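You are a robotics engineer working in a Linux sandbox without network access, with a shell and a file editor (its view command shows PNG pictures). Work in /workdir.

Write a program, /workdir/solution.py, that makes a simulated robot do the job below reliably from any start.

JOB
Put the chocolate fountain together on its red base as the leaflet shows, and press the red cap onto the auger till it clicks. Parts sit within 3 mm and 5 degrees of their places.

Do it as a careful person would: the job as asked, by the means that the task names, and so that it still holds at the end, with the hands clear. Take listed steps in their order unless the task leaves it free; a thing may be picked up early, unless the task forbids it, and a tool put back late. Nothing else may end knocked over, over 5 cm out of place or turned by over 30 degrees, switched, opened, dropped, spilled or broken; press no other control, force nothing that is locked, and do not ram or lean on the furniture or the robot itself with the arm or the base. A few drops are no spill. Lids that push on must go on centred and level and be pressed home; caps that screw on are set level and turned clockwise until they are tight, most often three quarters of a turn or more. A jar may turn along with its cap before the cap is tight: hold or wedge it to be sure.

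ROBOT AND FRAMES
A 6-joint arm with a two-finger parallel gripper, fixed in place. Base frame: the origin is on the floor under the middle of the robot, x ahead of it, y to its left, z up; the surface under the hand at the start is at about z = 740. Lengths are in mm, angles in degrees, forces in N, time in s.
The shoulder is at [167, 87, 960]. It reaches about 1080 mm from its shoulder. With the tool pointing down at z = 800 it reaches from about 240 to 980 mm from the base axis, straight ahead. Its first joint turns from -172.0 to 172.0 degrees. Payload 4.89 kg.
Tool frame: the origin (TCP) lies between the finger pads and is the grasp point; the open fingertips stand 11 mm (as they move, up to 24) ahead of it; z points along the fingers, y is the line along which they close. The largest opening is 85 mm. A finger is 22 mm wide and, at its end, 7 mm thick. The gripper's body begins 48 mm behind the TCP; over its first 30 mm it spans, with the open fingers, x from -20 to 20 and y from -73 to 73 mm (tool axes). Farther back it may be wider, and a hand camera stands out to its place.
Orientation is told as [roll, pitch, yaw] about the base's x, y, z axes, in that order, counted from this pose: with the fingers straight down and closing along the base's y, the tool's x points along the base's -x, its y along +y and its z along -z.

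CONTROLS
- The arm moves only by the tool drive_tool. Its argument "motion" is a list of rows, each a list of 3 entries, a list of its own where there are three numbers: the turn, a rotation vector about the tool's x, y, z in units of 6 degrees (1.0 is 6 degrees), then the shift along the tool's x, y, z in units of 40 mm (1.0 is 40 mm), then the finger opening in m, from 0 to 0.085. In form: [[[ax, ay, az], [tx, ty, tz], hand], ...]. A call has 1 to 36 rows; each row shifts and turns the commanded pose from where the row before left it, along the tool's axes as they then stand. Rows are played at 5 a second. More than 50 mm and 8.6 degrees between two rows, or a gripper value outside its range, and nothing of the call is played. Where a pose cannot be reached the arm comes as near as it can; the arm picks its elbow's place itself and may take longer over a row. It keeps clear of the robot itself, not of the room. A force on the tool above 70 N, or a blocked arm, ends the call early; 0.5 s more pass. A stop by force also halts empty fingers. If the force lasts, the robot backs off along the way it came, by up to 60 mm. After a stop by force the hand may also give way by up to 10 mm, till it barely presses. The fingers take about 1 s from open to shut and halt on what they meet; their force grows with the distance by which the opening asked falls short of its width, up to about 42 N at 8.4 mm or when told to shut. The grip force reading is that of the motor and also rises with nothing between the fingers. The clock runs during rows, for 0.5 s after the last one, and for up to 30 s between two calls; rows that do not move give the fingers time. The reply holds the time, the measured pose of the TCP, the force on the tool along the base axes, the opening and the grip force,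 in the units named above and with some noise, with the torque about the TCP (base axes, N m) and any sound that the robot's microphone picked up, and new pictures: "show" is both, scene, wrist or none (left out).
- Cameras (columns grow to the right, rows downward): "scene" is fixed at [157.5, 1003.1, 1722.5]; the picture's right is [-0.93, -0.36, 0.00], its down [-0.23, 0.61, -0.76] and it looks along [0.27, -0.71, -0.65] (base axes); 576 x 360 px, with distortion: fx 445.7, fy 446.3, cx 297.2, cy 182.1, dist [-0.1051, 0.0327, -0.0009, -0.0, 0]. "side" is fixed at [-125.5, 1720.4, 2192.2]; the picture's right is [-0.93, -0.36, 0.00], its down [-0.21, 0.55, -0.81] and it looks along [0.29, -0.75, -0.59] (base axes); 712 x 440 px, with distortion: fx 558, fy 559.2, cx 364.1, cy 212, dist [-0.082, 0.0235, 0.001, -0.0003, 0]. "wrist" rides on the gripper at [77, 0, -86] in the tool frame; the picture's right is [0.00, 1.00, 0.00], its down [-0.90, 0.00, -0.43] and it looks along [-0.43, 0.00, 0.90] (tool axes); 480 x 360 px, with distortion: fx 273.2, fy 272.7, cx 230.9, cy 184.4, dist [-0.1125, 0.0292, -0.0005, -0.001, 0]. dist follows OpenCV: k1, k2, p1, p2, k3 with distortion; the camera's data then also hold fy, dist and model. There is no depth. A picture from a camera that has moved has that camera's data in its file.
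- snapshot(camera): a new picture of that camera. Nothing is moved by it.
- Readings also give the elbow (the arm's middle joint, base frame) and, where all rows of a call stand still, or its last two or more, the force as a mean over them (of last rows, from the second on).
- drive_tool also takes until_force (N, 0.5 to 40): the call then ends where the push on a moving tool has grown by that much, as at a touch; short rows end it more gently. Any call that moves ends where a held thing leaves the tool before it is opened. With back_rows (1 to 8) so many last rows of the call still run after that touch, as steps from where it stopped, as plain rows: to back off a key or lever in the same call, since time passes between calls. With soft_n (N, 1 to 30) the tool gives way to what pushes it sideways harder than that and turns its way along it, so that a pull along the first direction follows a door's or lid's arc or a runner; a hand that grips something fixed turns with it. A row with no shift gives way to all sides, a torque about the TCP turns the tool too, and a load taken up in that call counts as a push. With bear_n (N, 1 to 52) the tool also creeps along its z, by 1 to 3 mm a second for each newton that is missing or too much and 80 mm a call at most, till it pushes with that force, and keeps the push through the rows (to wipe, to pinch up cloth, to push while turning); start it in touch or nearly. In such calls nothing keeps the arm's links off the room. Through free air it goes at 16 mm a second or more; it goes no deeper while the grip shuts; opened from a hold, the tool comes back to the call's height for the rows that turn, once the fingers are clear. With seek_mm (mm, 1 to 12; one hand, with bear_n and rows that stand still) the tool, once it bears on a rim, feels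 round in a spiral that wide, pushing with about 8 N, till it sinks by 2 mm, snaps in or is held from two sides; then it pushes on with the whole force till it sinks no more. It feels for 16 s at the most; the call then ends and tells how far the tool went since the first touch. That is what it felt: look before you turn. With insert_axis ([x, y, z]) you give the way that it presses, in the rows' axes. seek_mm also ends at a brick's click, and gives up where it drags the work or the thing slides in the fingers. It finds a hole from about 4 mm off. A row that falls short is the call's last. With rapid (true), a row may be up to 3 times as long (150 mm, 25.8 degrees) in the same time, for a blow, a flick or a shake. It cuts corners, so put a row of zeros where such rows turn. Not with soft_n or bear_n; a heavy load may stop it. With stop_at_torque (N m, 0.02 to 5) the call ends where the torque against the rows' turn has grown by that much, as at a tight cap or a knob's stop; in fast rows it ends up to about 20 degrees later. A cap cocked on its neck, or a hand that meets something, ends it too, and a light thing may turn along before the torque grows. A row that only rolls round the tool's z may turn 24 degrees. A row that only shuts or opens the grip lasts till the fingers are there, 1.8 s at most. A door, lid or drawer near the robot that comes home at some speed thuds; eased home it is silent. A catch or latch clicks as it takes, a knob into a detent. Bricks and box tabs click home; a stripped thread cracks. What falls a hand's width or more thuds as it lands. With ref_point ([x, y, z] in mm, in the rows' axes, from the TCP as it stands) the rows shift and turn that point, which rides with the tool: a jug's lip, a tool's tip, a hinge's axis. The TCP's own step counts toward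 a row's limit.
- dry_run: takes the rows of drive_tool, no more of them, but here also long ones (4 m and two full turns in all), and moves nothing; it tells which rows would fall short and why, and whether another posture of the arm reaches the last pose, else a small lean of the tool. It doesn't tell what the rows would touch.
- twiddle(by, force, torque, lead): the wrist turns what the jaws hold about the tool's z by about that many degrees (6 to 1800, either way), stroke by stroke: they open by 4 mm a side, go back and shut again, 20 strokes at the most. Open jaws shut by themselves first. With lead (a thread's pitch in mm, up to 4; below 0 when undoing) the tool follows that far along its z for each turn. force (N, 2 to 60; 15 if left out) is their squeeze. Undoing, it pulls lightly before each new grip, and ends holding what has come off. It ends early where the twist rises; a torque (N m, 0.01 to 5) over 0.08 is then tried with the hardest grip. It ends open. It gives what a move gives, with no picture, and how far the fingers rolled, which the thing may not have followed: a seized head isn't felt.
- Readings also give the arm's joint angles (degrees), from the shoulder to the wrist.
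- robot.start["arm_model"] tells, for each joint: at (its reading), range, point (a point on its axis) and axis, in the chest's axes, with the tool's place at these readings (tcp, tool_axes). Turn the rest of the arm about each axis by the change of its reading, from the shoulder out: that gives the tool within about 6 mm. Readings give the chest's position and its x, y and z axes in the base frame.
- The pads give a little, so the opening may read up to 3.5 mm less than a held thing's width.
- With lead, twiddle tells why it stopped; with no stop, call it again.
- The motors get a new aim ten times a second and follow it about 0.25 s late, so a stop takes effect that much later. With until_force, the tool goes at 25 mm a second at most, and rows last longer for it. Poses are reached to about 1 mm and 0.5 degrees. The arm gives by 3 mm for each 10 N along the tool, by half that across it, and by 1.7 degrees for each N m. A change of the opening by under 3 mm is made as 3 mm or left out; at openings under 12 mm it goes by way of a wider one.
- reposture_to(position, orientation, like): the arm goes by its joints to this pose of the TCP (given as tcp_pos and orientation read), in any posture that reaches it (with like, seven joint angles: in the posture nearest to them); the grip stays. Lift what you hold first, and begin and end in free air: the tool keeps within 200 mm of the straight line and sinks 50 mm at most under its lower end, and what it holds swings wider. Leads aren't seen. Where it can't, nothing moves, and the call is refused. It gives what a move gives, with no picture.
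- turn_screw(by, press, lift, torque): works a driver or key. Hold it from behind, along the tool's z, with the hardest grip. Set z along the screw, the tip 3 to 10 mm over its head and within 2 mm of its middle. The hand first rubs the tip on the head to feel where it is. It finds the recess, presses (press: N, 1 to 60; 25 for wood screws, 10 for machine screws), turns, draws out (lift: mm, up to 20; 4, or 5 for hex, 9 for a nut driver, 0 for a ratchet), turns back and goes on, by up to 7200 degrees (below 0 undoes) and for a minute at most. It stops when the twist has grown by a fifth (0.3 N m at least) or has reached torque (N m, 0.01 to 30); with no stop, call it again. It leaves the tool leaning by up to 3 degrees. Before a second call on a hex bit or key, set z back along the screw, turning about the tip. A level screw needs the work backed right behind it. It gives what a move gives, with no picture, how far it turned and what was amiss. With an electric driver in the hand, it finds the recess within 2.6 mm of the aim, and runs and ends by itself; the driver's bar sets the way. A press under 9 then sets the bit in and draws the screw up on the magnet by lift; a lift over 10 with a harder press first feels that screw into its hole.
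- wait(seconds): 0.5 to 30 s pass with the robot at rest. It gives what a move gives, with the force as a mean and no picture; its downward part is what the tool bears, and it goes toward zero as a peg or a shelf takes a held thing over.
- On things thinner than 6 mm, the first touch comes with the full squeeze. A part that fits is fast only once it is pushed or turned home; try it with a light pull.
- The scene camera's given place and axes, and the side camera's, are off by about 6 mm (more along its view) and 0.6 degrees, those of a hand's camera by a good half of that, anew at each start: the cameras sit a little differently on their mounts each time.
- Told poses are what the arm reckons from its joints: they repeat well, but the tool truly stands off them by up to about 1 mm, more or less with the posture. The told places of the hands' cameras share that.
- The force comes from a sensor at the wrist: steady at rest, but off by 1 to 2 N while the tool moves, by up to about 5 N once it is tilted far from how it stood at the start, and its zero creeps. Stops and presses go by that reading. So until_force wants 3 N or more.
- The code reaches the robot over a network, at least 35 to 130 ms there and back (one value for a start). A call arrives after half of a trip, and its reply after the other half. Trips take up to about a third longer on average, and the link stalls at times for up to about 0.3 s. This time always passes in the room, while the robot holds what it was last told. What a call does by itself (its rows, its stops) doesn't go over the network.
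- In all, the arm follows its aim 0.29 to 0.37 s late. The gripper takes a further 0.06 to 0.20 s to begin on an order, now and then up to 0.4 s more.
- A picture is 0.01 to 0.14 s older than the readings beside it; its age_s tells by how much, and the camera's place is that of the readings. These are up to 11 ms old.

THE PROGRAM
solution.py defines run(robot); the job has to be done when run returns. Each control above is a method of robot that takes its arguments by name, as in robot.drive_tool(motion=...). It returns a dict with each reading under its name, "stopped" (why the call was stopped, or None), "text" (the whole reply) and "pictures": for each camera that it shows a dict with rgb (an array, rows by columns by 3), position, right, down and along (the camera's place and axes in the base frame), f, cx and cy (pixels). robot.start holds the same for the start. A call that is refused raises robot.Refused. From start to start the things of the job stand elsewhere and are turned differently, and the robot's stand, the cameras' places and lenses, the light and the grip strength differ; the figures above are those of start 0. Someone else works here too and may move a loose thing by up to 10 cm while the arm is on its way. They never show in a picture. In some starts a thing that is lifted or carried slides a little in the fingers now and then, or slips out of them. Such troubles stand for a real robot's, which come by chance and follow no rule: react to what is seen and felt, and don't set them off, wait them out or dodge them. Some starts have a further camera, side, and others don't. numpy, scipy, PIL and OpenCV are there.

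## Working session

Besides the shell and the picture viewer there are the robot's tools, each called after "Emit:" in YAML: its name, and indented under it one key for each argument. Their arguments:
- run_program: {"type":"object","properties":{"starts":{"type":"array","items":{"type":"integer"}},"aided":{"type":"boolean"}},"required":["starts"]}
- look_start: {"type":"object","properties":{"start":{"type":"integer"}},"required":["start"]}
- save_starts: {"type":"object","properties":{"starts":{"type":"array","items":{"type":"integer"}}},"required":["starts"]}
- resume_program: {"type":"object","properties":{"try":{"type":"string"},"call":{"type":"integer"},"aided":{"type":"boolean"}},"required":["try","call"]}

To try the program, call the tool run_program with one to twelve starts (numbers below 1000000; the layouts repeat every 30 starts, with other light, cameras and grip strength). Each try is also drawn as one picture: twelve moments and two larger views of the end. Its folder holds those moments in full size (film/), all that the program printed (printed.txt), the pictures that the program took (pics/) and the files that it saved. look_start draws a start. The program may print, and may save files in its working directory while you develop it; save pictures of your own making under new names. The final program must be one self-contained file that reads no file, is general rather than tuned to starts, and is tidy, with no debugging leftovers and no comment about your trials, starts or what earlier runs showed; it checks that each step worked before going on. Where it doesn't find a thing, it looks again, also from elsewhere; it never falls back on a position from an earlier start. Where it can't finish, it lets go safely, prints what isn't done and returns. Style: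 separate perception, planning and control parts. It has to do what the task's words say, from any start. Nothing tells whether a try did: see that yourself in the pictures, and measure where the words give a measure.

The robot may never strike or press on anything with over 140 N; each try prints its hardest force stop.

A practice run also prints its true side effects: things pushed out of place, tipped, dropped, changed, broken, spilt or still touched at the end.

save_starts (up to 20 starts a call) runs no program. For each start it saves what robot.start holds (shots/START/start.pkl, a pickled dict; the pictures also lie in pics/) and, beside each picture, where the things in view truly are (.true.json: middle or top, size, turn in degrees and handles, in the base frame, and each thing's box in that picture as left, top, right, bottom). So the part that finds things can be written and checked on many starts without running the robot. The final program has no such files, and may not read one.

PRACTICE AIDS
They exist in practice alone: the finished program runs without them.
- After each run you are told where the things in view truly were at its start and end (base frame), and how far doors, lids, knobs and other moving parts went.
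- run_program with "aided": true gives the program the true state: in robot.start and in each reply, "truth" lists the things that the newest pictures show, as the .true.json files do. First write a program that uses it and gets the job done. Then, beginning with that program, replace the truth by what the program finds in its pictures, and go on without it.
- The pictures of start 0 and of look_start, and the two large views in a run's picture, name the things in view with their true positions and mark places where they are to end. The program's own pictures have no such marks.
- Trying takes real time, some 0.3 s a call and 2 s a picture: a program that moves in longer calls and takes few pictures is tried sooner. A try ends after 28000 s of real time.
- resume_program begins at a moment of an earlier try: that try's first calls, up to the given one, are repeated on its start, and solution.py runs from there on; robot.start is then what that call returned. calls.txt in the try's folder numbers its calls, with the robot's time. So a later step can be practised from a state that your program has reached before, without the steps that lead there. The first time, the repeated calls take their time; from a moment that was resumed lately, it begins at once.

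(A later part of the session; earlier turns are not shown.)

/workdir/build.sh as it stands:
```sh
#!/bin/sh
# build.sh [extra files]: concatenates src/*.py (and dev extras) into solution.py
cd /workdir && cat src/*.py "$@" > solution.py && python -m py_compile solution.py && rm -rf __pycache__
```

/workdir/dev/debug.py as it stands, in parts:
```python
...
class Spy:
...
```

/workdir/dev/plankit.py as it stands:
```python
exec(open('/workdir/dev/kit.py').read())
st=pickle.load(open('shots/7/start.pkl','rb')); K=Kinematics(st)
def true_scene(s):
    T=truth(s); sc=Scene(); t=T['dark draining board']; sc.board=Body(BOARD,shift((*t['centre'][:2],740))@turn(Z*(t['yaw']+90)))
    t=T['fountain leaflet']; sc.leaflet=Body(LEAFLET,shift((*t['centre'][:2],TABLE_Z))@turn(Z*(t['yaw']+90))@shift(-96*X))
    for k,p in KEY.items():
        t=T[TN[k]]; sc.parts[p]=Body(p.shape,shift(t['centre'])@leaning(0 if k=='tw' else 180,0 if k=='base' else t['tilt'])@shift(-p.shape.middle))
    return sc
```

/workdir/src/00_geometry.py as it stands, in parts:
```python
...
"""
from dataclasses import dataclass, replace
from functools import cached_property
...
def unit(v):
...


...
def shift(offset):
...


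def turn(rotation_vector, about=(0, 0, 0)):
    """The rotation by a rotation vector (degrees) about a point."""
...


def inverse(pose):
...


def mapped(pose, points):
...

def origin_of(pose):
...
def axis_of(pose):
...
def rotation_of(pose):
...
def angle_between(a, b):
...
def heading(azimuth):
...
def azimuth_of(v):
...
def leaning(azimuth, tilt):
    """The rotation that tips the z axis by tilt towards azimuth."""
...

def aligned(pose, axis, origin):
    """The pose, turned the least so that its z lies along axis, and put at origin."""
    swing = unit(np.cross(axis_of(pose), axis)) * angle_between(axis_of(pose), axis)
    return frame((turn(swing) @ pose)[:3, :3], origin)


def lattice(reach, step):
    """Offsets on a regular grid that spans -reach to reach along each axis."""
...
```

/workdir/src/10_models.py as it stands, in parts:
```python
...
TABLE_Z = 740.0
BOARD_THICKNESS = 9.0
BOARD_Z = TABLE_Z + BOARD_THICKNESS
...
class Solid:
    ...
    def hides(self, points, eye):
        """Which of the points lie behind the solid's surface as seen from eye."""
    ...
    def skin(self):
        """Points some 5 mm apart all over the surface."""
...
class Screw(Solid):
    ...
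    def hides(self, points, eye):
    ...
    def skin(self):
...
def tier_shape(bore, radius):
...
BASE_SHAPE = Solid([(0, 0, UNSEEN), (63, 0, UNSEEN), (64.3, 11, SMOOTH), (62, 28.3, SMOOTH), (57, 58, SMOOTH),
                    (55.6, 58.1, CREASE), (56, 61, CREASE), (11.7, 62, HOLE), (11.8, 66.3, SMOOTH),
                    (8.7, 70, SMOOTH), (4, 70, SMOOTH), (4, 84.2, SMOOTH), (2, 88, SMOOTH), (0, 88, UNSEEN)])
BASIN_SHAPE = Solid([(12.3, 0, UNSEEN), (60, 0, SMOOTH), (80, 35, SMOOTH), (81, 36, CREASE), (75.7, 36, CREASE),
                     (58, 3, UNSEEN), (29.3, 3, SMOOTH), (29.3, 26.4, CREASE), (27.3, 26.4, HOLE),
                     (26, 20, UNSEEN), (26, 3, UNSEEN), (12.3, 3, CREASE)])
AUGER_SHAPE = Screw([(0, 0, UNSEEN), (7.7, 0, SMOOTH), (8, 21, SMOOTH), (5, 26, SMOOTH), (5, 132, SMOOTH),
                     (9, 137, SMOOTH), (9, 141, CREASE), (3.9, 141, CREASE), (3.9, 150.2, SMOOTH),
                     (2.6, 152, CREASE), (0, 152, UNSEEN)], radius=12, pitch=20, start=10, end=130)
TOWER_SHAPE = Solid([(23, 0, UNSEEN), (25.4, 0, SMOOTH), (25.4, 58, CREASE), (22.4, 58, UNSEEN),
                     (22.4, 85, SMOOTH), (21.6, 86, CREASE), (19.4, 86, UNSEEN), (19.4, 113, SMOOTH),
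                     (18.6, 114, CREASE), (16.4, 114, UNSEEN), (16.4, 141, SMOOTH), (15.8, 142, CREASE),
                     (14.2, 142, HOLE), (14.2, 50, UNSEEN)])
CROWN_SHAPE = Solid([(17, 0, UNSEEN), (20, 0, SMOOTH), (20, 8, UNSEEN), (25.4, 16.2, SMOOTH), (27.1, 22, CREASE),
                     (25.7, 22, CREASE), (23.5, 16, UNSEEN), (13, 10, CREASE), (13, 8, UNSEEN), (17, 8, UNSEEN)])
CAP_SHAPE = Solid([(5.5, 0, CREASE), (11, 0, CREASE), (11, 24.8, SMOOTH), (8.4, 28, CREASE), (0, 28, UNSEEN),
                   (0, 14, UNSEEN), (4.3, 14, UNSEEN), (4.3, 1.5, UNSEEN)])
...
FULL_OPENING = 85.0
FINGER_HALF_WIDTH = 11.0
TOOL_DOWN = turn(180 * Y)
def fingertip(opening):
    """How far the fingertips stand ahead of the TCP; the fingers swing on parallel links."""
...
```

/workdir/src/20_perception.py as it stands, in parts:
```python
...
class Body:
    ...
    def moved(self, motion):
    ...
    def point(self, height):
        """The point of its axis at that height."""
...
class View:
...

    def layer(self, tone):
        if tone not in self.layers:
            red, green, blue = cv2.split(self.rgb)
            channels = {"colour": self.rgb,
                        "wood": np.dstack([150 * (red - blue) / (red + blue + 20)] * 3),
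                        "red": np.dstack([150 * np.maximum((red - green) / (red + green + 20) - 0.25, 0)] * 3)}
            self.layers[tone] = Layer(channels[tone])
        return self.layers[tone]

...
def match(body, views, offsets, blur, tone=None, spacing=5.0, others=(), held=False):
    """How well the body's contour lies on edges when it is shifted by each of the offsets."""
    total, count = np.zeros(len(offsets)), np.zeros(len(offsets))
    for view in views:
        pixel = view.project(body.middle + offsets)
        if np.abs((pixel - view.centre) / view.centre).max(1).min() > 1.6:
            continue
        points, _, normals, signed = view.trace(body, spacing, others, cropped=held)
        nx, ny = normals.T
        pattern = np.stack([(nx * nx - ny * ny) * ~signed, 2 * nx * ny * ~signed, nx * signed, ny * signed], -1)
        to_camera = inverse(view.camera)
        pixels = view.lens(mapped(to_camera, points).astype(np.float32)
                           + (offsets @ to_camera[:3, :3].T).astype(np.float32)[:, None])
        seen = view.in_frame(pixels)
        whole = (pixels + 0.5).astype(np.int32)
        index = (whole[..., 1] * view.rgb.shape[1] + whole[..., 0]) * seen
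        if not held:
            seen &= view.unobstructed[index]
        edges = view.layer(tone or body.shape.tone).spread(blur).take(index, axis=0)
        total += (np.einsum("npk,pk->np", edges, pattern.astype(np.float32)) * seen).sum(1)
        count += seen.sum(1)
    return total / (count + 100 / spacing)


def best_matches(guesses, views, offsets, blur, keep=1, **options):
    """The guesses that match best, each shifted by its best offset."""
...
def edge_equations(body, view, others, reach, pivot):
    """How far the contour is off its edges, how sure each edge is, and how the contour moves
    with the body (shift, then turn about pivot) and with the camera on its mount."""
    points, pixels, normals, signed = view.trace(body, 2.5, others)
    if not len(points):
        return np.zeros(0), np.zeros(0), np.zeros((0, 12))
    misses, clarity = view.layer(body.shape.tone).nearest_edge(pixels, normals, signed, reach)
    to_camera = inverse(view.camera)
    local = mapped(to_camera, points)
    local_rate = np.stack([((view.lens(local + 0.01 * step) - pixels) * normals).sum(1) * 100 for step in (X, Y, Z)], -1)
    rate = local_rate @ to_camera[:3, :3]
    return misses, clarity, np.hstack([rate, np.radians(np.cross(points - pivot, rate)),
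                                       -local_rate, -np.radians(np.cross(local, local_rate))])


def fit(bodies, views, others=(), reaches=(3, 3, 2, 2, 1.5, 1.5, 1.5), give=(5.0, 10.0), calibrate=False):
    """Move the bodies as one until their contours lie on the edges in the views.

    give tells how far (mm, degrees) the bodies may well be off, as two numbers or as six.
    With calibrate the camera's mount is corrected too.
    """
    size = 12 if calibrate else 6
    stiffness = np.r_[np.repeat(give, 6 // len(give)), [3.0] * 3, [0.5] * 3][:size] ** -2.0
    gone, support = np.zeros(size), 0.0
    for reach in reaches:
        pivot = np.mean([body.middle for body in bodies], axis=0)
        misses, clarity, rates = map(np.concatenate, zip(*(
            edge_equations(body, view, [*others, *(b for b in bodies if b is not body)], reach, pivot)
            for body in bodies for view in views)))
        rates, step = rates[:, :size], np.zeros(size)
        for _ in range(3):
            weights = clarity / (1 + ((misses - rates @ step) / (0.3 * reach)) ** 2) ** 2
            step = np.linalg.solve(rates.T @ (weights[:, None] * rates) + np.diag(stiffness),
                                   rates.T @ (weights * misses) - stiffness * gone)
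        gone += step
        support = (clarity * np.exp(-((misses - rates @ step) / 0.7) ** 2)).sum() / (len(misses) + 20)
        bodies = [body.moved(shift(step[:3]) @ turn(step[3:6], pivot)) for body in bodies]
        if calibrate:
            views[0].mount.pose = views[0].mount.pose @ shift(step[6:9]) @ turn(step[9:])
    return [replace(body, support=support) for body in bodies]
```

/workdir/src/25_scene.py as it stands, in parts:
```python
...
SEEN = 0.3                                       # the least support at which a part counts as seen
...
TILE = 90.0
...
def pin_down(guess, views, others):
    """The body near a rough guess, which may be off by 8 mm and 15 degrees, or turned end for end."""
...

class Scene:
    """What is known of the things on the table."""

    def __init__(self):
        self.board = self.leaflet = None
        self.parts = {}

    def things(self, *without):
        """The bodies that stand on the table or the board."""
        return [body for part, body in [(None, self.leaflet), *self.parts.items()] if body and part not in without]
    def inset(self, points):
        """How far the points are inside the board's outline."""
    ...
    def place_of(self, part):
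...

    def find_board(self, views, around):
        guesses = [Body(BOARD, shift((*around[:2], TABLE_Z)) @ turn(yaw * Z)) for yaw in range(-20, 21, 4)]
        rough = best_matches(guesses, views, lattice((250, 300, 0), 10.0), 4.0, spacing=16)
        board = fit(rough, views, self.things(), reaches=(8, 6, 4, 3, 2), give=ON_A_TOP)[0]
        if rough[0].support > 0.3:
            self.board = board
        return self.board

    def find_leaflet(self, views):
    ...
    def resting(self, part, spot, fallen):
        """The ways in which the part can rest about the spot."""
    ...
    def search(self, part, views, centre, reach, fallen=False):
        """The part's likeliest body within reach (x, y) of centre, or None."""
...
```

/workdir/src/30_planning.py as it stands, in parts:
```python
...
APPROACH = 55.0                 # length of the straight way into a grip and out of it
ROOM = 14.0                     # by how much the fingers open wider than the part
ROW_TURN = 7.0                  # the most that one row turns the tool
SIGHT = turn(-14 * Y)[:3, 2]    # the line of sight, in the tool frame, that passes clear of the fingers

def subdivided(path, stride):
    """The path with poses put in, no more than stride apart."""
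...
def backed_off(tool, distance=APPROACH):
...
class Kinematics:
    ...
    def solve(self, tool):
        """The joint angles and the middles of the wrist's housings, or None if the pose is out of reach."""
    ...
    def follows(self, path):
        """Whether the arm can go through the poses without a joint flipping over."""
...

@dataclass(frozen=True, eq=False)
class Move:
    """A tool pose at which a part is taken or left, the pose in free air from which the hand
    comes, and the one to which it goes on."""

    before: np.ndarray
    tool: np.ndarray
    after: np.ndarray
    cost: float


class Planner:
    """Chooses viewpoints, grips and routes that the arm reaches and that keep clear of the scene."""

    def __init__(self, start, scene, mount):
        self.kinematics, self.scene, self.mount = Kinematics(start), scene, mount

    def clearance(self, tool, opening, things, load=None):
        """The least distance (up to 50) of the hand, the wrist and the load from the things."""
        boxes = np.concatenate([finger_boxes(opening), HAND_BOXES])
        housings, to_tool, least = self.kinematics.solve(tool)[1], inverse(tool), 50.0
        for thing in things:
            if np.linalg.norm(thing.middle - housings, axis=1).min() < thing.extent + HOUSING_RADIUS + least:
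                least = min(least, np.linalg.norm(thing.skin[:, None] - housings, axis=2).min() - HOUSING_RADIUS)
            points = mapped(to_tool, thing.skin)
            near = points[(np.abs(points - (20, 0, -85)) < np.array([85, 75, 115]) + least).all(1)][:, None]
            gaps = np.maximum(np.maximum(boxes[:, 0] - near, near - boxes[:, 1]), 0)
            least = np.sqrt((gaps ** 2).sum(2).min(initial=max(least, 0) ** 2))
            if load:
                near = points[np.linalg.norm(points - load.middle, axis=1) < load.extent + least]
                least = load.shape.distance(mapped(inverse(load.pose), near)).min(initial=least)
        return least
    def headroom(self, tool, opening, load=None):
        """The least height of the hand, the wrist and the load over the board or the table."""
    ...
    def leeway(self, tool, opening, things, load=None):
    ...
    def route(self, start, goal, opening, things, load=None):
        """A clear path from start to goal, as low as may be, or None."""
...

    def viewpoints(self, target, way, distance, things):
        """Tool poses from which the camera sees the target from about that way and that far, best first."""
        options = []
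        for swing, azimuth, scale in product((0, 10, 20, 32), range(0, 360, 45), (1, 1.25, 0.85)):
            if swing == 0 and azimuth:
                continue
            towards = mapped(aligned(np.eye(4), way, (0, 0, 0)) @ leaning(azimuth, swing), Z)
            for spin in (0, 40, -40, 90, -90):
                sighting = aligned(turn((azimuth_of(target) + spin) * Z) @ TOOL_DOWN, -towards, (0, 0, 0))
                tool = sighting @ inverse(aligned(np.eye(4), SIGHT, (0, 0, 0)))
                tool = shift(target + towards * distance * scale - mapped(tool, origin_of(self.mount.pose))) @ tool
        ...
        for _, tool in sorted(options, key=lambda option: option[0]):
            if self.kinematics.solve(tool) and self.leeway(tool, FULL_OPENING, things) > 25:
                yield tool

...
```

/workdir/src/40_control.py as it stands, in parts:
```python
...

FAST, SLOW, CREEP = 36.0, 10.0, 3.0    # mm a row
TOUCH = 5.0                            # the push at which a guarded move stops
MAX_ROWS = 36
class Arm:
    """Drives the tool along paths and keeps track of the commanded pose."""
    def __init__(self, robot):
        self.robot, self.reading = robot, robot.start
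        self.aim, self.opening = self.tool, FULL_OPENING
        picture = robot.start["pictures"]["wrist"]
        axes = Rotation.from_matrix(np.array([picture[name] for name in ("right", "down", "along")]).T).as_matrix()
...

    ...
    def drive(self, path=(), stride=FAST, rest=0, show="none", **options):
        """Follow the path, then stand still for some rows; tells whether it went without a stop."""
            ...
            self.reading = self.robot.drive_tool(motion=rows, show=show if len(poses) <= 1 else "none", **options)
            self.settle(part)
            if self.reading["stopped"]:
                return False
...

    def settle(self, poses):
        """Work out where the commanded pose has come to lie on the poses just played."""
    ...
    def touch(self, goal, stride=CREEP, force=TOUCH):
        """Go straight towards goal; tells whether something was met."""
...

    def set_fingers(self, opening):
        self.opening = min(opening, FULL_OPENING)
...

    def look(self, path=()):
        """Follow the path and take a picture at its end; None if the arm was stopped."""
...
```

View /workdir/v/a.png

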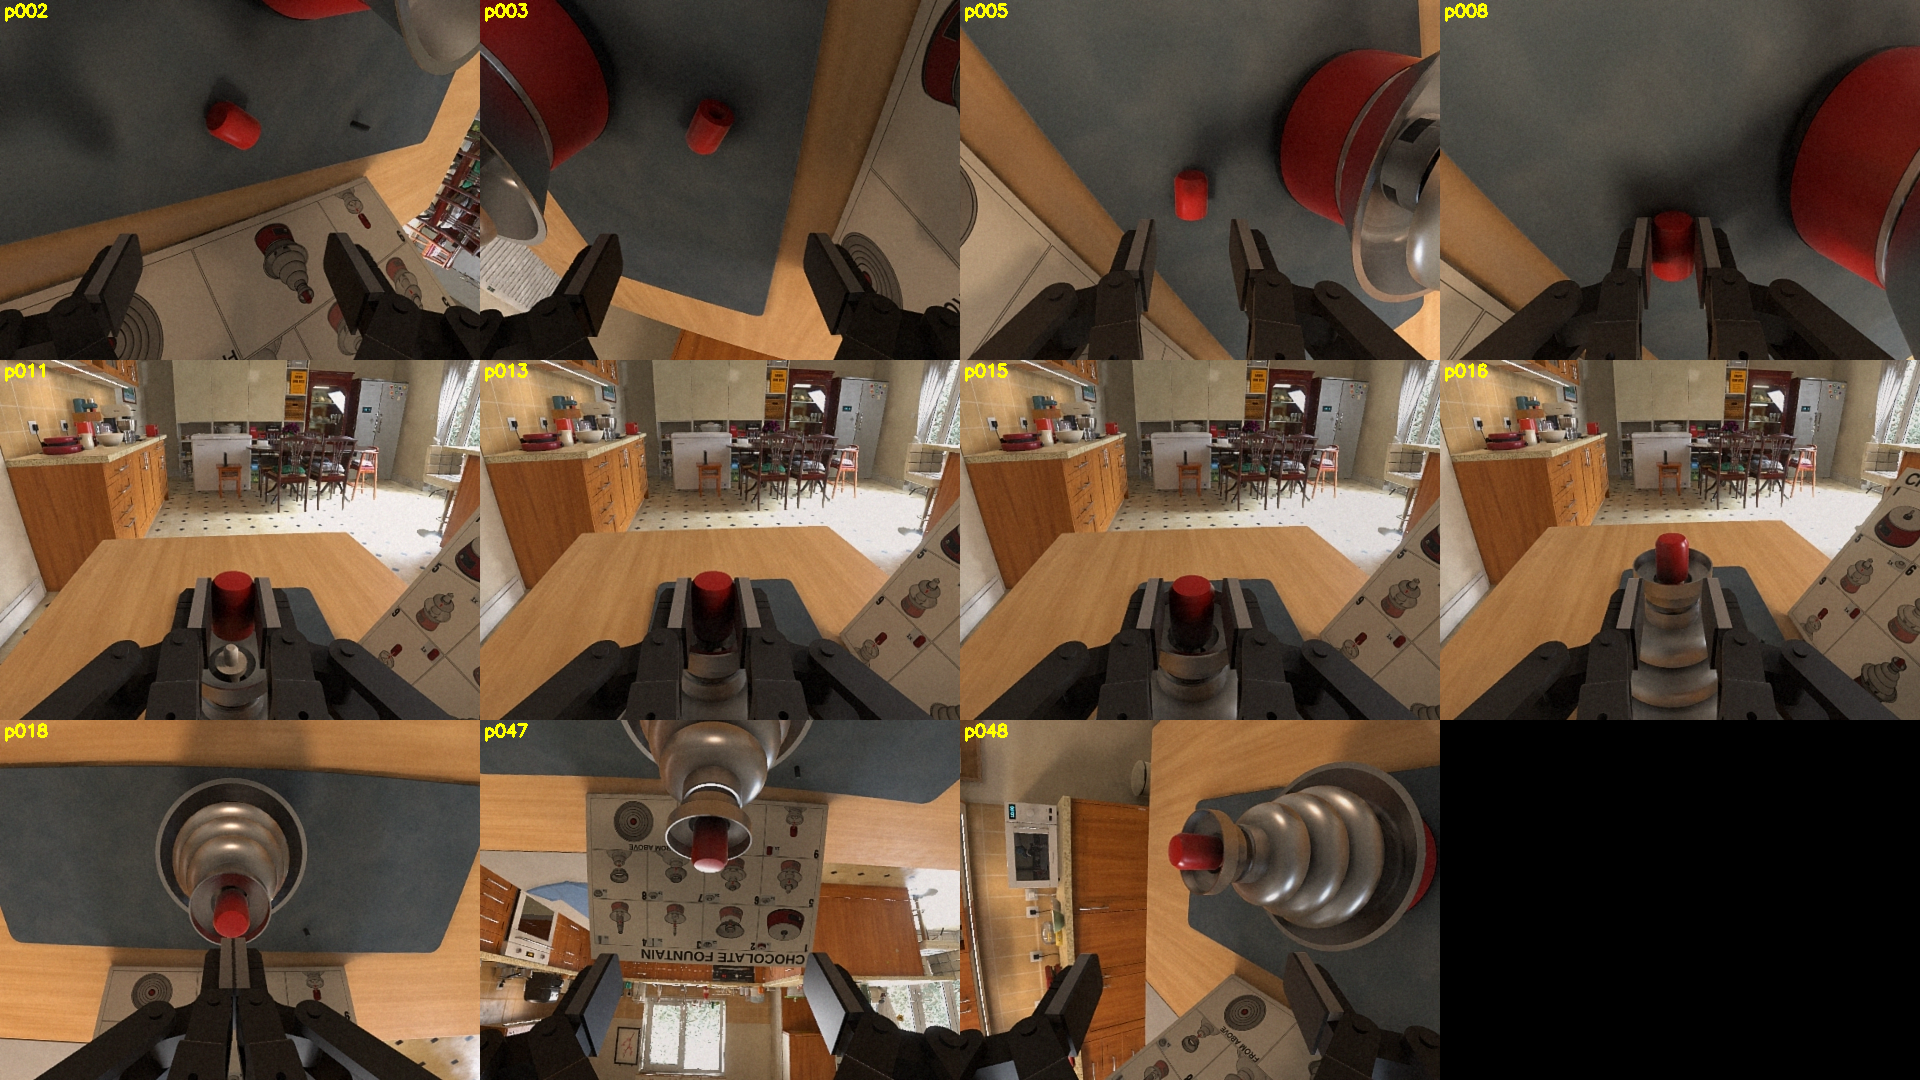

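```bash
cd /workdir
python - <<'E'
s=open('src/10_models.py').read()
a=s.index('@dataclass(frozen=True, eq=False)\nclass Part'); b=s.index('FULL_OPENING')
s=s[:a]+'''@dataclass(frozen=True, eq=False)
class Part:
    """A part of the fountain; heights are along its axis."""

    name: str
    shape: Solid
    seat: float      # height of its place over the underside of the base
    entry: float     # how far over its place it comes clear of the parts below
    holds: tuple     # where it may be gripped: the height that the fingers reach down to, and the diameter


BASE = Part("base", BASE_SHAPE, 0, 0, ((72, 8),))
BASIN = Part("basin", BASIN_SHAPE, 62, 26, ((8, 58.4),))
AUGER = Part("auger", AUGER_SHAPE, 70, 19, ((112, 24), (85, 24)))
TOWER = Part("tower", TOWER_SHAPE, 66, 156, ((118, 32.8), (90, 38.8)))
LARGE_TIER = Part("large tier", tier_shape(23, 60), 108, 114, ((19, 52),))
MIDDLE_TIER = Part("middle tier", tier_shape(20, 49), 136, 86, ((19, 46),))
SMALL_TIER = Part("small tier", tier_shape(17, 38), 163.5, 59, ((19, 40),))
CROWN = Part("crown", CROWN_SHAPE, 200, 22, ((10, 54),))
CAP = Part("cap", CAP_SHAPE, 212, 11, ((9, 22), (12.5, 22)))
ORDER = (BASE, BASIN, AUGER, TOWER, LARGE_TIER, MIDDLE_TIER, SMALL_TIER, CROWN, CAP)

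'''+s[b:]
open('src/10_models.py','w').write(s)

s=open('src/20_perception.py').read()
s=s.replace('''    def layer(self, tone):''','''    def from_hand(self):
        """The same picture, with the tool frame for its world."""
        view = copy(self)
        view.tool = np.eye(4)
        return view

    def layer(self, tone):''')
s=s.replace('''        pattern = np.stack([(nx * nx - ny * ny) * ~signed, 2 * nx * ny * ~signed, nx * signed, ny * signed], -1)
''','''        pattern = np.stack([(nx * nx - ny * ny) * ~signed, 2 * nx * ny * ~signed, nx * signed, ny * signed], -1)
        weight = 1 + SIGNED_BONUS * signed
''').replace('''        total += (np.einsum("npk,pk->np", edges, pattern.astype(np.float32)) * seen).sum(1)
        count += seen.sum(1)''','''        total += (np.einsum("npk,pk->np", edges, pattern.astype(np.float32)) * seen) @ weight
        count += seen @ weight''')
s=s.replace('''        return np.zeros(0), np.zeros(0), np.zeros((0, 12))''','''        return np.zeros(0), np.zeros(0), np.zeros(0), np.zeros((0, 12))''')
s=s.replace('''    return misses, clarity, np.hstack([rate, np.radians(np.cross(points - pivot, rate)),
                                       -local_rate, -np.radians(np.cross(local, local_rate))])''','''    rates = np.hstack([rate, np.radians(np.cross(points - pivot, rate)),
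                       -local_rate, -np.radians(np.cross(local, local_rate))])
    return misses, clarity, 1 + SIGNED_BONUS * signed, rates''')
s=s.replace('misses, clarity, rates = map','misses, clarity, worth, rates = map').replace('weights = clarity /','weights = worth * clarity /').replace('(clarity * np.exp(-((misses - rates @ step) / 0.7) ** 2)).sum() / (len(misses) + 20)','(clarity * np.exp(-((misses - rates @ step) / 0.7) ** 2)) @ worth / (worth.sum() + 20)')
s=s.replace('''how sure each edge is, and how the contour moves
    with''','''how sure and how telling each edge is, and how the contour
    moves with''')
s=s.replace('''=

@dataclass(frozen=True, eq=False)
class Body''','''=
@dataclass(frozen=True, eq=False)
class Body''') if False else s
s=s.replace('\n\n@dataclass(frozen=True, eq=False)\nclass Body','\nSIGNED_BONUS = 2.0    # an edge whose bright side is known counts that much more\n\n\n@dataclass(frozen=True, eq=False)\nclass Body',1)
open('src/20_perception.py','w').write(s)
s=open('src/00_geometry.py').read()
s=s.replace('from dataclasses','from copy import copy\nfrom dataclasses')
open('src/00_geometry.py','w').write(s)

s=open('src/25_scene.py').read()
s=s.replace('''class Scene:''','''def support_in(view, *bodies, others=()):
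    """How well one view bears out the bodies where they are thought to be."""
    return fit(bodies, [view], others, reaches=(2, 1.5), give=(0.1, 0.05))[0].support


def held_body(view, load):
    """Where the view shows the load in the tool frame; it may have slid or swung between the pads."""
    view, pinch = view.from_hand(), Z * (fingertip(view.opening) - 8)
    between_pads = (2.0, 0.02, 2.0, 0.02, 2.0, 0.02)
    guesses = [load.moved(turn(swing * Y, pinch)) for swing in range(-24, 25, 3)]
    rough = best_matches(guesses, [view], lattice((8, 0, 12), 1.0), 1.5, keep=2, held=True)
    stayed = fit([load], [view], give=between_pads)[0]
    slipped = max((fit([body], [view], give=between_pads)[0] for body in rough), key=lambda body: body.support)
    return slipped if slipped.support > 1.15 * stayed.support else stayed


class Scene:''')
s=s.replace('''        self.parts = {}

''','''        self.parts = {}
        self.built = [BASE]

''',1)
s=s.replace('''    def find_board(''','''    def misfit(self, part):
        """How far the part is from its place: sideways, upwards, and in degrees."""
        body = self.parts[part].moved(inverse(self.place_of(part).pose))
        x, y, z = body.middle - part.shape.middle
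        return np.hypot(x, y), z, angle_between(body.axis, Z)

    def is_seated(self, part):
        aside, up, tilt = self.misfit(part)
        return aside < 2.5 and abs(up) < 2.5 and tilt < 4

    def follow_stack(self, views, others):
        """Correct where the built parts stand; tells whether the views show them about there."""
        stack = [self.parts[part] for part in self.built]
        fitted = fit(stack, views, others, give=(1.0, 1.0, 0.3, 0.02, 0.02, 0.02))
        self.debug = fitted[0].support, fitted[0].middle - stack[0].middle
        if fitted[0].support < SEEN:
            return False
        self.parts.update(zip(self.built, fitted))
        return True

    def find_board(''')
s=s.replace("spacing=16)","spacing=24)").replace("if rough[0].support > 0.3:","if rough[0].support > 0.35:")
open('src/25_scene.py','w').write(s)

s=open('src/30_planning.py').read()
a=s.index('    def viewpoints')
s=s[:a]+'''    def viewpoints(self, target, way, distance, things, spin=0):
        """Tool poses from which the camera sees the target from about that way and that far, best first."""
        options = []
        swings = [(0, 0), *product((10, 20, 32), range(0, 360, 45))]
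        for (swing, azimuth), scale, twist in product(swings, (1, 1.25, 0.85), (0, 40, -40, 90, -90)):
            options.append((swing / 10 + abs(scale - 1) * 5 + abs(twist) / 80, swing, azimuth, scale, twist))
        for _, swing, azimuth, scale, twist in sorted(options):
            towards = axis_of(aligned(np.eye(4), way) @ leaning(azimuth, swing))
            tool = aligned(turn((azimuth_of(target) + spin + twist) * Z) @ TOOL_DOWN, -towards) @ inverse(SIGHT)
            eye = target + towards * distance * scale
            tool = shift(eye - mapped(tool, origin_of(self.mount.pose))) @ tool
            if self.kinematics.solve(tool) and self.leeway(tool, FULL_OPENING, things) > 25:
                yield tool

    def best_move(self, grip, body, course, room, limit):
        """The cheapest move at the body, if any costs less than limit; course(tool) gives its free-air poses."""
        square = shift(origin_of(body.pose)) @ turn(azimuth_of(body.axis) * Z) @ turn(angle_between(body.axis, Z) * Y)
        moves = []
        for spin in range(0, 360, 15):
            tool = square @ turn(spin * Z) @ inverse(grip.load.pose)
            before, after = course(tool)
            if tool[2, 2] < 0.1 and self.kinematics.follows([before, tool, after]):
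                moves.append(Move(grip, before, tool, after, max(map(self.kinematics.strain, (before, tool, after)))))
        best, things, opening = None, self.scene.things(grip.part), grip.width + room
        for move in sorted(moves, key=lambda move: move.cost):
            if move.cost >= limit:
                break
            gap = min(self.headroom(move.tool, grip.width), self.headroom(move.tool, opening))
            if gap < 1 or self.clearance(move.tool, opening, [body]) < 1:
                continue
            cost = move.cost + 2 / gap
            for tool in [move.tool, *subdivided([move.before, move.tool, move.after], 25.0)]:
                if cost < limit:
                    gap = self.clearance(tool, opening, things)
                    cost = max(cost, move.cost + 10 / gap) if gap > 1.5 else np.inf
            if cost < limit:
                best, limit = replace(move, cost=cost), cost
        return best

    def taking(self, grip, lift, limit=np.inf):
        body = self.scene.parts[grip.part]
        return self.best_move(grip, body, lambda tool: (backed_off(tool), shift(lift) @ tool), TAKING_ROOM, limit)

    def leaving(self, grip, goal, rise, limit=np.inf):
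        return self.best_move(grip, goal, lambda tool: (shift(rise) @ tool, backed_off(tool)), LEAVING_ROOM, limit)

    def transfer(self, grips, lift, goal, rise):
        """The best move that takes a part such that it can then be left at goal, or None."""
        best, limit = None, np.inf
        for grip in sorted(grips, key=lambda grip: grip.cost):
            take = grip.cost < limit and self.taking(grip, lift, limit - grip.cost)
            leave = take and self.leaving(grip, goal, rise, limit - grip.cost - take.cost)
            if leave:
                best, limit = take, grip.cost + take.cost + leave.cost
        return best

    def free_spots(self, part):
        """Places on the board, the roomiest first."""
        spots = mapped(self.scene.board.pose, lattice((80, 300, 0), 20.0) + BOARD_THICKNESS * Z)
        others = np.concatenate([thing.skin[::5] for thing in self.scene.things(part)])
        room = np.linalg.norm((spots[:, None] - others)[..., :2], axis=2).min(1)
        way = np.linalg.norm(spots - self.scene.parts[part].middle, axis=1)
        return spots[np.argsort(way / 10 - np.minimum(room, 120))]

    def firm_place(self):
        """A level place for the base, near by and well inside the board's edge; None if it stands so already."""
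        base = self.scene.parts[BASE]
        foot = origin_of(base.pose)
        if self.scene.inset(foot) > FIRM_INSET and angle_between(base.axis, Z) < 2:
            return None
        spots = foot * (1, 1, 0) + BOARD_Z * Z + lattice((NUDGE, NUDGE, 0), 2.0)
        others = np.concatenate([thing.skin[::3] for thing in self.scene.things(BASE)])
        room = np.linalg.norm((spots[:, None] - others)[..., :2], axis=2).min(1) - BASIN_SHAPE.radius
        way = np.linalg.norm((spots - foot)[:, :2], axis=1)
        merit = np.minimum(self.scene.inset(spots), 2 * FIRM_INSET) + 3 * np.minimum(room, 10) - way / 10
        return replace(base, pose=aligned(base.pose, Z, spots[np.where(way <= NUDGE, merit, -np.inf).argmax()]))
'''
s=s.replace('''ROOM = 14.0                     # by how much the fingers open wider than the part
''','''TAKING_ROOM = 14.0              # by how much the fingers open wider than the part to take it
LEAVING_ROOM = 8.0              # and to leave it
FIRM_INSET = 22.0               # how far inside the board's edge the middle of the base has to stand
NUDGE = 42.0                    # the farthest that the base is moved to get there
''').replace('SIGHT = turn(-14 * Y)[:3, 2]    # the line of sight, in the tool frame, that passes clear of the fingers','SIGHT = turn(-14 * Y)           # its z is a line of sight, in the tool frame, that passes clear of the fingers')
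s=s.replace('''@dataclass(frozen=True, eq=False)
class Move:''','''@dataclass(frozen=True, eq=False)
class Grip:
    """A way to hold a part: its body in the tool frame, and how wide it is between the pads."""

    part: Part
    load: Body
    width: float
    cost: float


def side_grips(part):
    """Grips across the part's axis, with the tool along that axis or slanted to it."""
    for (rank, (lowest, width)), slant in product(enumerate(part.holds), (0, 25, 35, 45, 55, 65, 75, 90)):
        cosine, sine = np.cos(np.radians(slant)), np.sin(np.radians(slant))
        for depth, side in product((11, 7, 3), (1, -1)) if slant else [(11, 1)]:
            height = lowest + depth * cosine + FINGER_HALF_WIDTH * sine
            pose = shift(Z * (fingertip(width) - depth)) @ turn((180 - side * slant) * Y) @ shift(-height * Z)
            yield Grip(part, Body(part.shape, pose), width, rank / 2 + slant / 25 + (11 - depth) / 12 + (side < 0) / 4)


def end_grips(part):
    """Grips by the two ends, for a short part that lies where its sides can't be reached."""
    width = part.shape.height
    for offset, depth in product((0, 4, -4, 8, -8), (7, 3)):
        pose = shift((offset, 0, fingertip(width) - depth)) @ turn(90 * X) @ shift(-part.shape.middle)
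        for flip in (0, 180):
            yield Grip(part, Body(part.shape, turn(flip * Z) @ pose), width, 1 + abs(offset) / 6 + (7 - depth) / 6)


@dataclass(frozen=True, eq=False)
class Move:''').replace('''    before: np.ndarray
''','''    grip: Grip
    before: np.ndarray
''')
open('src/30_planning.py','w').write(s)
s=open('src/00_geometry.py').read()
s=s.replace('def aligned(pose, axis, origin):','def aligned(pose, axis, origin=(0, 0, 0)):')
open('src/00_geometry.py','w').write(s)
s=open('src/40_control.py').read()
s=s.replace('''        self.aim, self.opening = self.tool, FULL_OPENING
''','''        self.aim, self.opening, self.sounds = self.tool, FULL_OPENING, []
''').replace('''            self.settle(part)
''','''            self.sounds.append(str(self.reading.get("heard")))
            self.settle(part)
''')
open('src/40_control.py','w').write(s)
E
cat > src/50_job.py <<'E'

# ======================================================================================
# The job
# ======================================================================================

ATTEMPTS = 6
HOVER = 12.0                    # how far over the point of entry a part is lined up
LIFT = 40.0
WORK_AREAS = ((700, 100), (620, -200), (620, 380), (480, 100))
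SEARCH_ORDER = (BASE, BASIN, LARGE_TIER, MIDDLE_TIER, SMALL_TIER, CROWN, AUGER, CAP, TOWER)
CALIBRATION_LOOKS = ((180, 30, 0), (110, 25, 70), (30, 12, 135), (0, 0, 0), (250, 28, -70), (200, 10, -135))


def log(*a):
    pass


class Setback(Exception):
    """A step has not worked, and may be tried again."""


class Job:
    def __init__(self, robot):
        self.arm, self.scene = Arm(robot), Scene()
        self.planner = Planner(robot.start, self.scene, self.arm.mount)
        self.grip = None

    # ---- Getting about and looking ----

    @property
    def obstacles(self):
        return self.scene.things(self.grip.part) if self.grip else self.scene.things()

    def route_to(self, tool, opening=None):
        load, width = (self.grip.load, self.grip.width) if self.grip else (None, opening or self.arm.opening)
        return self.planner.route(self.arm.aim, tool, width, self.obstacles, load)

    def look_from(self, path):
        if path is None:
            raise Setback("there is no clear way for the arm")
        view = self.arm.look(path)
        if view is None:
            raise Setback("the arm was stopped on its way")
        return view

    def look_at(self, target, way, distance, spin=0, body=None):
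        """A picture of the target, from a place where no other thing hides the body."""
        if self.arm.opening < FULL_OPENING and self.planner.leeway(self.arm.aim, FULL_OPENING, self.obstacles) > 8:
            self.arm.opening = FULL_OPENING
        blockers = [thing for thing in self.obstacles if body and thing is not body]
        for tool in self.planner.viewpoints(target, way, distance, self.obstacles, spin):
            eye = origin_of(tool @ self.arm.mount.pose)
            if body and any(thing.hides(body.point(body.shape.height)[None], eye)[0] for thing in blockers):
                continue
            path = self.route_to(tool)
            if path:
                return self.look_from(path)
        raise Setback("there is no place to look from")

    def overview(self, rows=(-70, 110), span=290):
        """Pictures that cover the board and the table round it."""
        views = []
        for count, ahead in enumerate(rows):
            for aside in (-span, 0, span)[::(-1) ** count]:
                target = mapped(self.scene.board.pose, np.array([ahead, aside, 0]))
                views.append(self.look_at(target, axis_of(leaning(180, 14)), 420))
        return views

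    def close_views(self, body):
        home = -heading(azimuth_of(body.middle))
        if abs(body.axis[2]) < 0.3:
            ways = [Z + 0.6 * body.axis, Z - 0.6 * body.axis]
        else:
            middle = unit(Z + body.axis * np.sign(body.axis[2]) + 0.4 * home)
            ways = [middle + side * np.cross(Z, home) for side in (0.42, -0.42)]
        ways.sort(key=lambda way: -way @ (origin_of(self.arm.aim) - body.middle))
        return [self.look_at(body.middle, unit(way), 150 + 1.2 * body.extent, body=body) for way in ways]

    # ---- Finding things ----

    def survey(self):
        scene, views = self.scene, []
        for x, y in WORK_AREAS:
            views.append(self.look_at(np.array([x, y, TABLE_Z]), axis_of(leaning(180, 20)), 560))
            if scene.find_board(views, (x, y)):
                break
        else:
            raise Setback("the board is not to be seen")
        views += self.overview()
        scene.find_board(views, scene.board.middle)
        scene.find_leaflet(views)
        self.search_all(views)
        if BASE not in scene.parts:
            raise Setback("the base is not to be seen")
        views += self.calibrate()
        scene.find_board(views, scene.board.middle)
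        scene.find_leaflet(views)
        self.search_all(views, SEARCH_ORDER[1:])

    def search_all(self, views, parts=SEARCH_ORDER):
        for part in parts:
            self.scene.parts.pop(part, None)
        for part in parts:
            body = self.scene.search(part, views, self.scene.board.middle, (200, 480))
            log('search', part.name, body and (body.middle, round(body.support, 2)))
            if body and body.support > 0.7 * SEEN:
                self.scene.parts[part] = body

    def calibrate(self):
        """Look at the base with the hand turned in many ways, and so learn how the camera sits."""
        base, views = self.scene.parts[BASE], []
        for azimuth, tilt, spin in CALIBRATION_LOOKS:
            way = axis_of(leaning(azimuth_of(base.middle) + azimuth, tilt))
            views.append(self.look_at(base.point(60), way, 270, spin))
        mount, others = self.arm.mount.pose, self.scene.things(BASE)
        rough = best_matches([base], views, lattice((9, 9, 9), 3.0), 3.0)
        base = fit(rough, views, others, reaches=(10, 8, 6, 4, 4, 3, 2, 2, 1.5, 1.5), calibrate=True)[0]
        supports = [support_in(view, base, others=others) for view in views]
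        log('calibrated', origin_of(self.arm.mount.pose), base.middle, angle_between(base.axis, Z), np.array(supports))
        if min(supports) < SEEN:
            self.arm.mount.pose = mount
            raise Setback("the base did not keep still for the calibration")
        self.scene.parts[BASE] = base
        return views

    def inspect(self, part):
        """Measure the part from close by, and look for it if it is not where it was; gives the views."""
        scene = self.scene
        for attempt in range(ATTEMPTS):
            if part in scene.parts:
                views, others = self.close_views(scene.parts[part]), scene.things(part)
                body = pin_down(scene.parts[part], views, others)
                supports = [support_in(view, body, others=others) for view in views]
                log('inspect', part.name, body.middle, body.axis, np.array(supports), 'moved', body.middle - scene.parts[part].middle)
                if min(supports) > SEEN:
                    scene.parts[part] = body
                    return views
                body = scene.search(part, views[-1:], scene.parts[part].middle, (TILE, TILE))
                log('near search', body and (body.middle, body.support))
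                if body and body.support > 1.3 * SEEN and attempt < 2:
                    scene.parts[part] = body
                    continue
            body = scene.search(part, self.overview(), scene.board.middle, (270, 540), fallen=True)
            log('wide search', body and (body.middle, body.axis, body.support))
            if body and body.support > 0.7 * SEEN:
                scene.parts[part] = body
            else:
                scene.parts.pop(part, None)
        raise Setback(f"the {part.name} is not to be found")

    # ---- Handling ----

    def take(self, move, views):
        """Grip a part and lift it."""
        arm, scene, grip = self.arm, self.scene, move.grip
        planned, others = scene.parts[grip.part], scene.things(grip.part)
        path = self.route_to(move.before, max(arm.opening, grip.width + TAKING_ROOM))
        arm.opening = grip.width + TAKING_ROOM
        view = self.look_from(path)
        body = scene.parts[grip.part] = fit([planned], [*views, view], others)[0]
        support = support_in(view, body, others=others)
        log('pre-grasp', support, body.middle - planned.middle, 'slant', grip.load.axis, move.cost)
        if support < 0.8 * SEEN:
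            raise Setback(f"the {grip.part.name} has moved")
        tool = shift(body.middle - planned.middle) @ move.tool
        arm.touch(tool, GUARDED)
        if np.linalg.norm(origin_of(arm.tool - tool)) < 3:
            arm.set_fingers(0)
        if arm.opening or abs(arm.width - grip.width) > 3:
            arm.set_fingers(grip.width + TAKING_ROOM)
            arm.drive([move.before], SLOW)
            raise Setback(f"the fingers did not close on the {grip.part.name}")
        self.grip = replace(grip, load=centred(body.moved(inverse(arm.tool)), grip.load))
        self.check_load(self.look_from([]))
        if not arm.drive([shift(origin_of(move.after - move.tool)) @ arm.aim], SLOW):
            raise Setback(f"the {grip.part.name} did not come up")

    def check_load(self, view):
        load = held_body(view, self.grip.load)
        log('load', load.support, load.middle - self.grip.load.middle, angle_between(load.axis, self.grip.load.axis))
        if abs(self.arm.width - self.grip.width) > 4:
            raise Setback(f"the {self.grip.part.name} has slipped out")
        if load.support > 0.7 * SEEN:
            self.grip = replace(self.grip, load=load)

    @property
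    def held(self):
        return self.grip.load.moved(self.arm.tool)

    def tool_for(self, goal):
        """The tool pose, turned the least from the present one, that puts the load at goal."""
        load = self.grip.load.pose
        return aligned(self.arm.aim @ load, goal.axis, origin_of(goal.pose)) @ inverse(load)

    def release(self, body):
        arm, grip = self.arm, self.grip
        arm.set_fingers(grip.width + LEAVING_ROOM)
        self.scene.parts[grip.part], self.grip = body, None
        arm.drive([backed_off(arm.aim)], SLOW)

    def set_down(self, goal):
        """Lower the load onto the board, and let go of it."""
        self.check_load(self.look_from([]))
        tool = self.tool_for(goal)
        self.arm.drive([shift(HOVER * Z) @ tool], SLOW)
        self.arm.touch(shift(-8 * Z) @ tool, CREEP)
        self.release(self.held)

    def line_up(self):
        """Bring the load over its place on the fountain."""
        part = self.grip.part
        for _ in range(3):
            goal = self.scene.place_of(part)
            move = self.planner.leaving(self.grip, goal, goal.axis * (part.entry + HOVER))
            if move is None:
                raise Setback(f"the {part.name} can't be put on as it is held")
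            view = self.look_from(self.route_to(move.before))
            self.check_load(view)
            seen = self.scene.follow_stack([view], [self.held])
            log('hover', seen, self.scene.debug, move.cost)
            hover = shift(goal.axis * (part.entry + HOVER)) @ self.tool_for(self.scene.place_of(part))
            off = inverse(self.arm.aim) @ hover
            if np.linalg.norm(origin_of(off)) < 6 and np.linalg.norm(rotation_of(off)) < 4:
                self.arm.drive([hover], SLOW)
                return
        raise Setback(f"the {part.name} keeps slipping")

    def lower(self):
        """Lower the load down the fountain's axis; tells whether it got to its place."""
        arm, goal = self.arm, self.scene.place_of(self.grip.part)

        def gap():
            return (origin_of(self.held.pose) - origin_of(goal.pose)) @ goal.axis

        def push(force):
            arm.touch(shift(-(gap() + 4 + force / 2) * goal.axis) @ arm.aim, GUARDED, force)
            log('gap', gap())
            return gap() < 2

        if push(TOUCH) or push(2 * TOUCH):
            return True
        self.check_load(self.look_from([]))
        if gap() > 2:
            arm.feel(-goal.axis)
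        return push(TOUCH)

    def put_on(self):
        part = self.grip.part
        for _ in range(3):
            self.line_up()
            hover = self.arm.aim
            if self.lower():
                self.release(self.scene.place_of(part))
                return
            self.arm.drive([hover], SLOW)
        raise Setback(f"the {part.name} does not go on")

    # ---- The steps ----

    def level_base(self):
        """Stand the base firmly on the board, if it is perched on the edge."""
        for _ in range(ATTEMPTS):
            goal = self.planner.firm_place()
            if goal is None:
                return
            views = self.inspect(BASE)
            move = self.planner.taking(next(side_grips(BASE)), 20 * Z)
            self.take(move, views)
            self.set_down(self.planner.firm_place())
            self.inspect(BASE)
            return

    def install(self, part):
        scene = self.scene
        for _ in range(ATTEMPTS):
            try:
                views = self.inspect(part)
                aside, up, tilt = scene.misfit(part)
                if aside < 15:
                    scene.follow_stack(views, [scene.parts[part]])
                    log('misfit', part.name, np.array(scene.misfit(part)), scene.debug)
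                if scene.is_seated(part):
                    scene.parts[part] = replace(scene.parts[part], pose=aligned(scene.parts[part].pose, scene.place_of(part).axis, origin_of(scene.place_of(part).pose)))
                    scene.built.append(part)
                    return
                goal = scene.place_of(part)
                rise = goal.axis * (part.entry + HOVER)
                lift = rise - up * goal.axis if aside < 15 else LIFT * Z
                move = self.planner.transfer(side_grips(part), lift, goal, rise)
                if move:
                    self.take(move, views)
                    self.put_on()
                else:
                    self.lay_out(part, views)
            except Setback as setback:
                log('SETBACK', setback)
                self.recover()
        raise Setback(f"the {part.name} is not on")

    def lay_out(self, part, views):
        """Move a part that can't be put on from where it lies to a free place on the board."""
        body = self.scene.parts[part]
        grips = [*side_grips(part), *(end_grips(part) if part is CAP else ())]
        for spot in self.planner.free_spots(part)[:60:20]:
            goal = self.scene.resting(part, spot, False)[0]
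            move = self.planner.transfer(grips, LIFT * Z, goal, LIFT * Z)
            if move:
                self.take(move, views)
                self.look_from(self.route_to(self.planner.leaving(self.grip, goal, LIFT * Z).before))
                self.set_down(goal)
                return
        raise Setback(f"the {part.name} is out of the fingers' reach")

    def recover(self):
        if self.grip and abs(self.arm.width - self.grip.width) > 4:
            self.scene.parts.pop(self.grip.part)
            self.grip = None
        elif self.grip:
            raise RuntimeError("still holding")

    def press_cap(self):
        arm, cap = self.arm, self.scene.parts[CAP]
        top = cap.point(CAP_SHAPE.height + fingertip(0))
        tool = aligned(turn(azimuth_of(top) * Z) @ TOOL_DOWN, -cap.axis, top)
        path = self.route_to(backed_off(tool, 30), arm.opening)
        arm.opening = 0
        self.look_from(path)
        arm.touch(backed_off(tool, -8), CREEP)
        for force in (15, 25, 35, 44, 52):
            arm.drive(rest=8, bear_n=force)
            if "snap" in "".join(arm.sounds):
                break
        arm.drive([backed_off(tool, 60)], SLOW)

    def run(self):
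        for _ in range(3):
            try:
                self.survey()
                break
            except Setback as setback:
                log('SETBACK', setback)
        self.level_base()
        for part in ORDER[1:]:
            self.install(part)
        self.press_cap()


def run(robot):
    Job(robot).run()
E
python - <<'E'
s=open('/workdir/src/40_control.py').read()
s=s.replace('FAST, SLOW, CREEP = 36.0, 10.0, 3.0    # mm a row','FAST, SLOW, GUARDED, CREEP = 36.0, 10.0, 4.0, 2.0    # mm a row').replace('TOUCH = 5.0                            #','TOUCH = 5.0                                          #')
s=s.replace('''    def set_fingers''','''    def feel(self, way):
        """Feel round for the hole that the held part has missed, pushing along way."""
        self.drive(rest=4, bear_n=9, seek_mm=4, insert_axis=(way @ self.aim[:3, :3]).tolist())
        self.drive([shift(-6 * way) @ self.aim], GUARDED)

    def set_fingers''')
open('/workdir/src/40_control.py','w').write(s)
s=open('/workdir/src/25_scene.py').read()
s=s.replace('''def held_body''','''def centred(load, planned):
    """The load as the shutting pads leave it: midway between them, and square to them."""
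    axis = planned.axis if abs(planned.axis[1]) > 0.5 else unit(load.axis * (1, 0, 1))
    return replace(load, pose=aligned(load.pose, axis, load.middle * (1, 0, 1)) @ shift(-load.shape.middle))


def held_body''')
open('/workdir/src/25_scene.py','w').write(s)
E
cat >> dev/debug.py <<'E'

_run = run
def run(robot):
    import traceback
    t0 = time.process_time()
    try: _run(Spy(robot))
    except Exception: log(traceback.format_exc()); print(traceback.format_exc()[-400:])
    log('cpu', time.process_time() - t0)
E
./build.sh dev/debug.py
```

```text
(no output)
```

Emit:
run_program:
  starts: [7]
  aided: true

```text
start 7: the program ran to its end; ended at 255 s after 61 calls; force stops 0; side effects: ft auger is still touched; picture: runs/010_start7/film.png
truly, at the start (base frame, mm): fountain base middle [659.0, 33.0, 793.0], turned -92.0 degrees; fountain basin middle [627.0, 256.0, 767.0], turned -170.0 degrees; auger middle [803.0, 154.0, 825.0], turned -92.0 degrees; fountain tower middle [806.0, 234.0, 820.0], turned -92.0 degrees; large tier middle [649.0, -316.0, 764.0], turned -103.0 degrees; middle tier middle [561.0, -122.0, 764.0], turned -22.0 degrees; small tier middle [775.0, -271.0, 764.0], turned -92.0 degrees; fountain crown middle [748.0, -172.0, 760.0], turned 94.0 degrees; auger cap middle [788.0, -4.0, 760.0], turned -149.0 degrees
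truly, at the end (base frame, mm): fountain base middle [659.0, 33.0, 793.0], turned -92.0 degrees; fountain basin middle [659.0, 33.0, 829.0], turned 166.0 degrees; auger middle [662.0, 34.0, 922.0], turned -113.0 degrees; fountain tower middle [806.0, 234.0, 820.0], turned -92.0 degrees; large tier middle [649.0, -316.0, 764.0], turned -103.0 degrees; middle tier middle [561.0, -122.0, 764.0], turned -22.0 degrees; small tier middle [775.0, -271.0, 764.0], turned -92.0 degrees; fountain crown middle [748.0, -172.0, 760.0], turned 94.0 degrees; auger cap middle [786.0, -3.0, 760.0], turned 151.0 degrees; dark draining board middle [704.0, 32.0, 754.0], turned -92.0 degrees; fountain leaflet middle [978.0, 26.0, 873.0], turned -90.0 degrees
Spy(robot))
         ~~~~^^^^^^^^^^^^
  File "solution.py", line 1396, in run
    Job(robot).run()
    ~~~~~~~~~~~~~~^^
  File "solution.py", line 1391, in run
    self.install(part)
    ~~~~~~~~~~~~^^^^^^
  File "solution.py", line 1344, in install
    self.recover()
    ~~~~~~~~~~~~^^
  File "solution.py", line 1366, in recover
    raise RuntimeError("still holding")
RuntimeError: still holding
```

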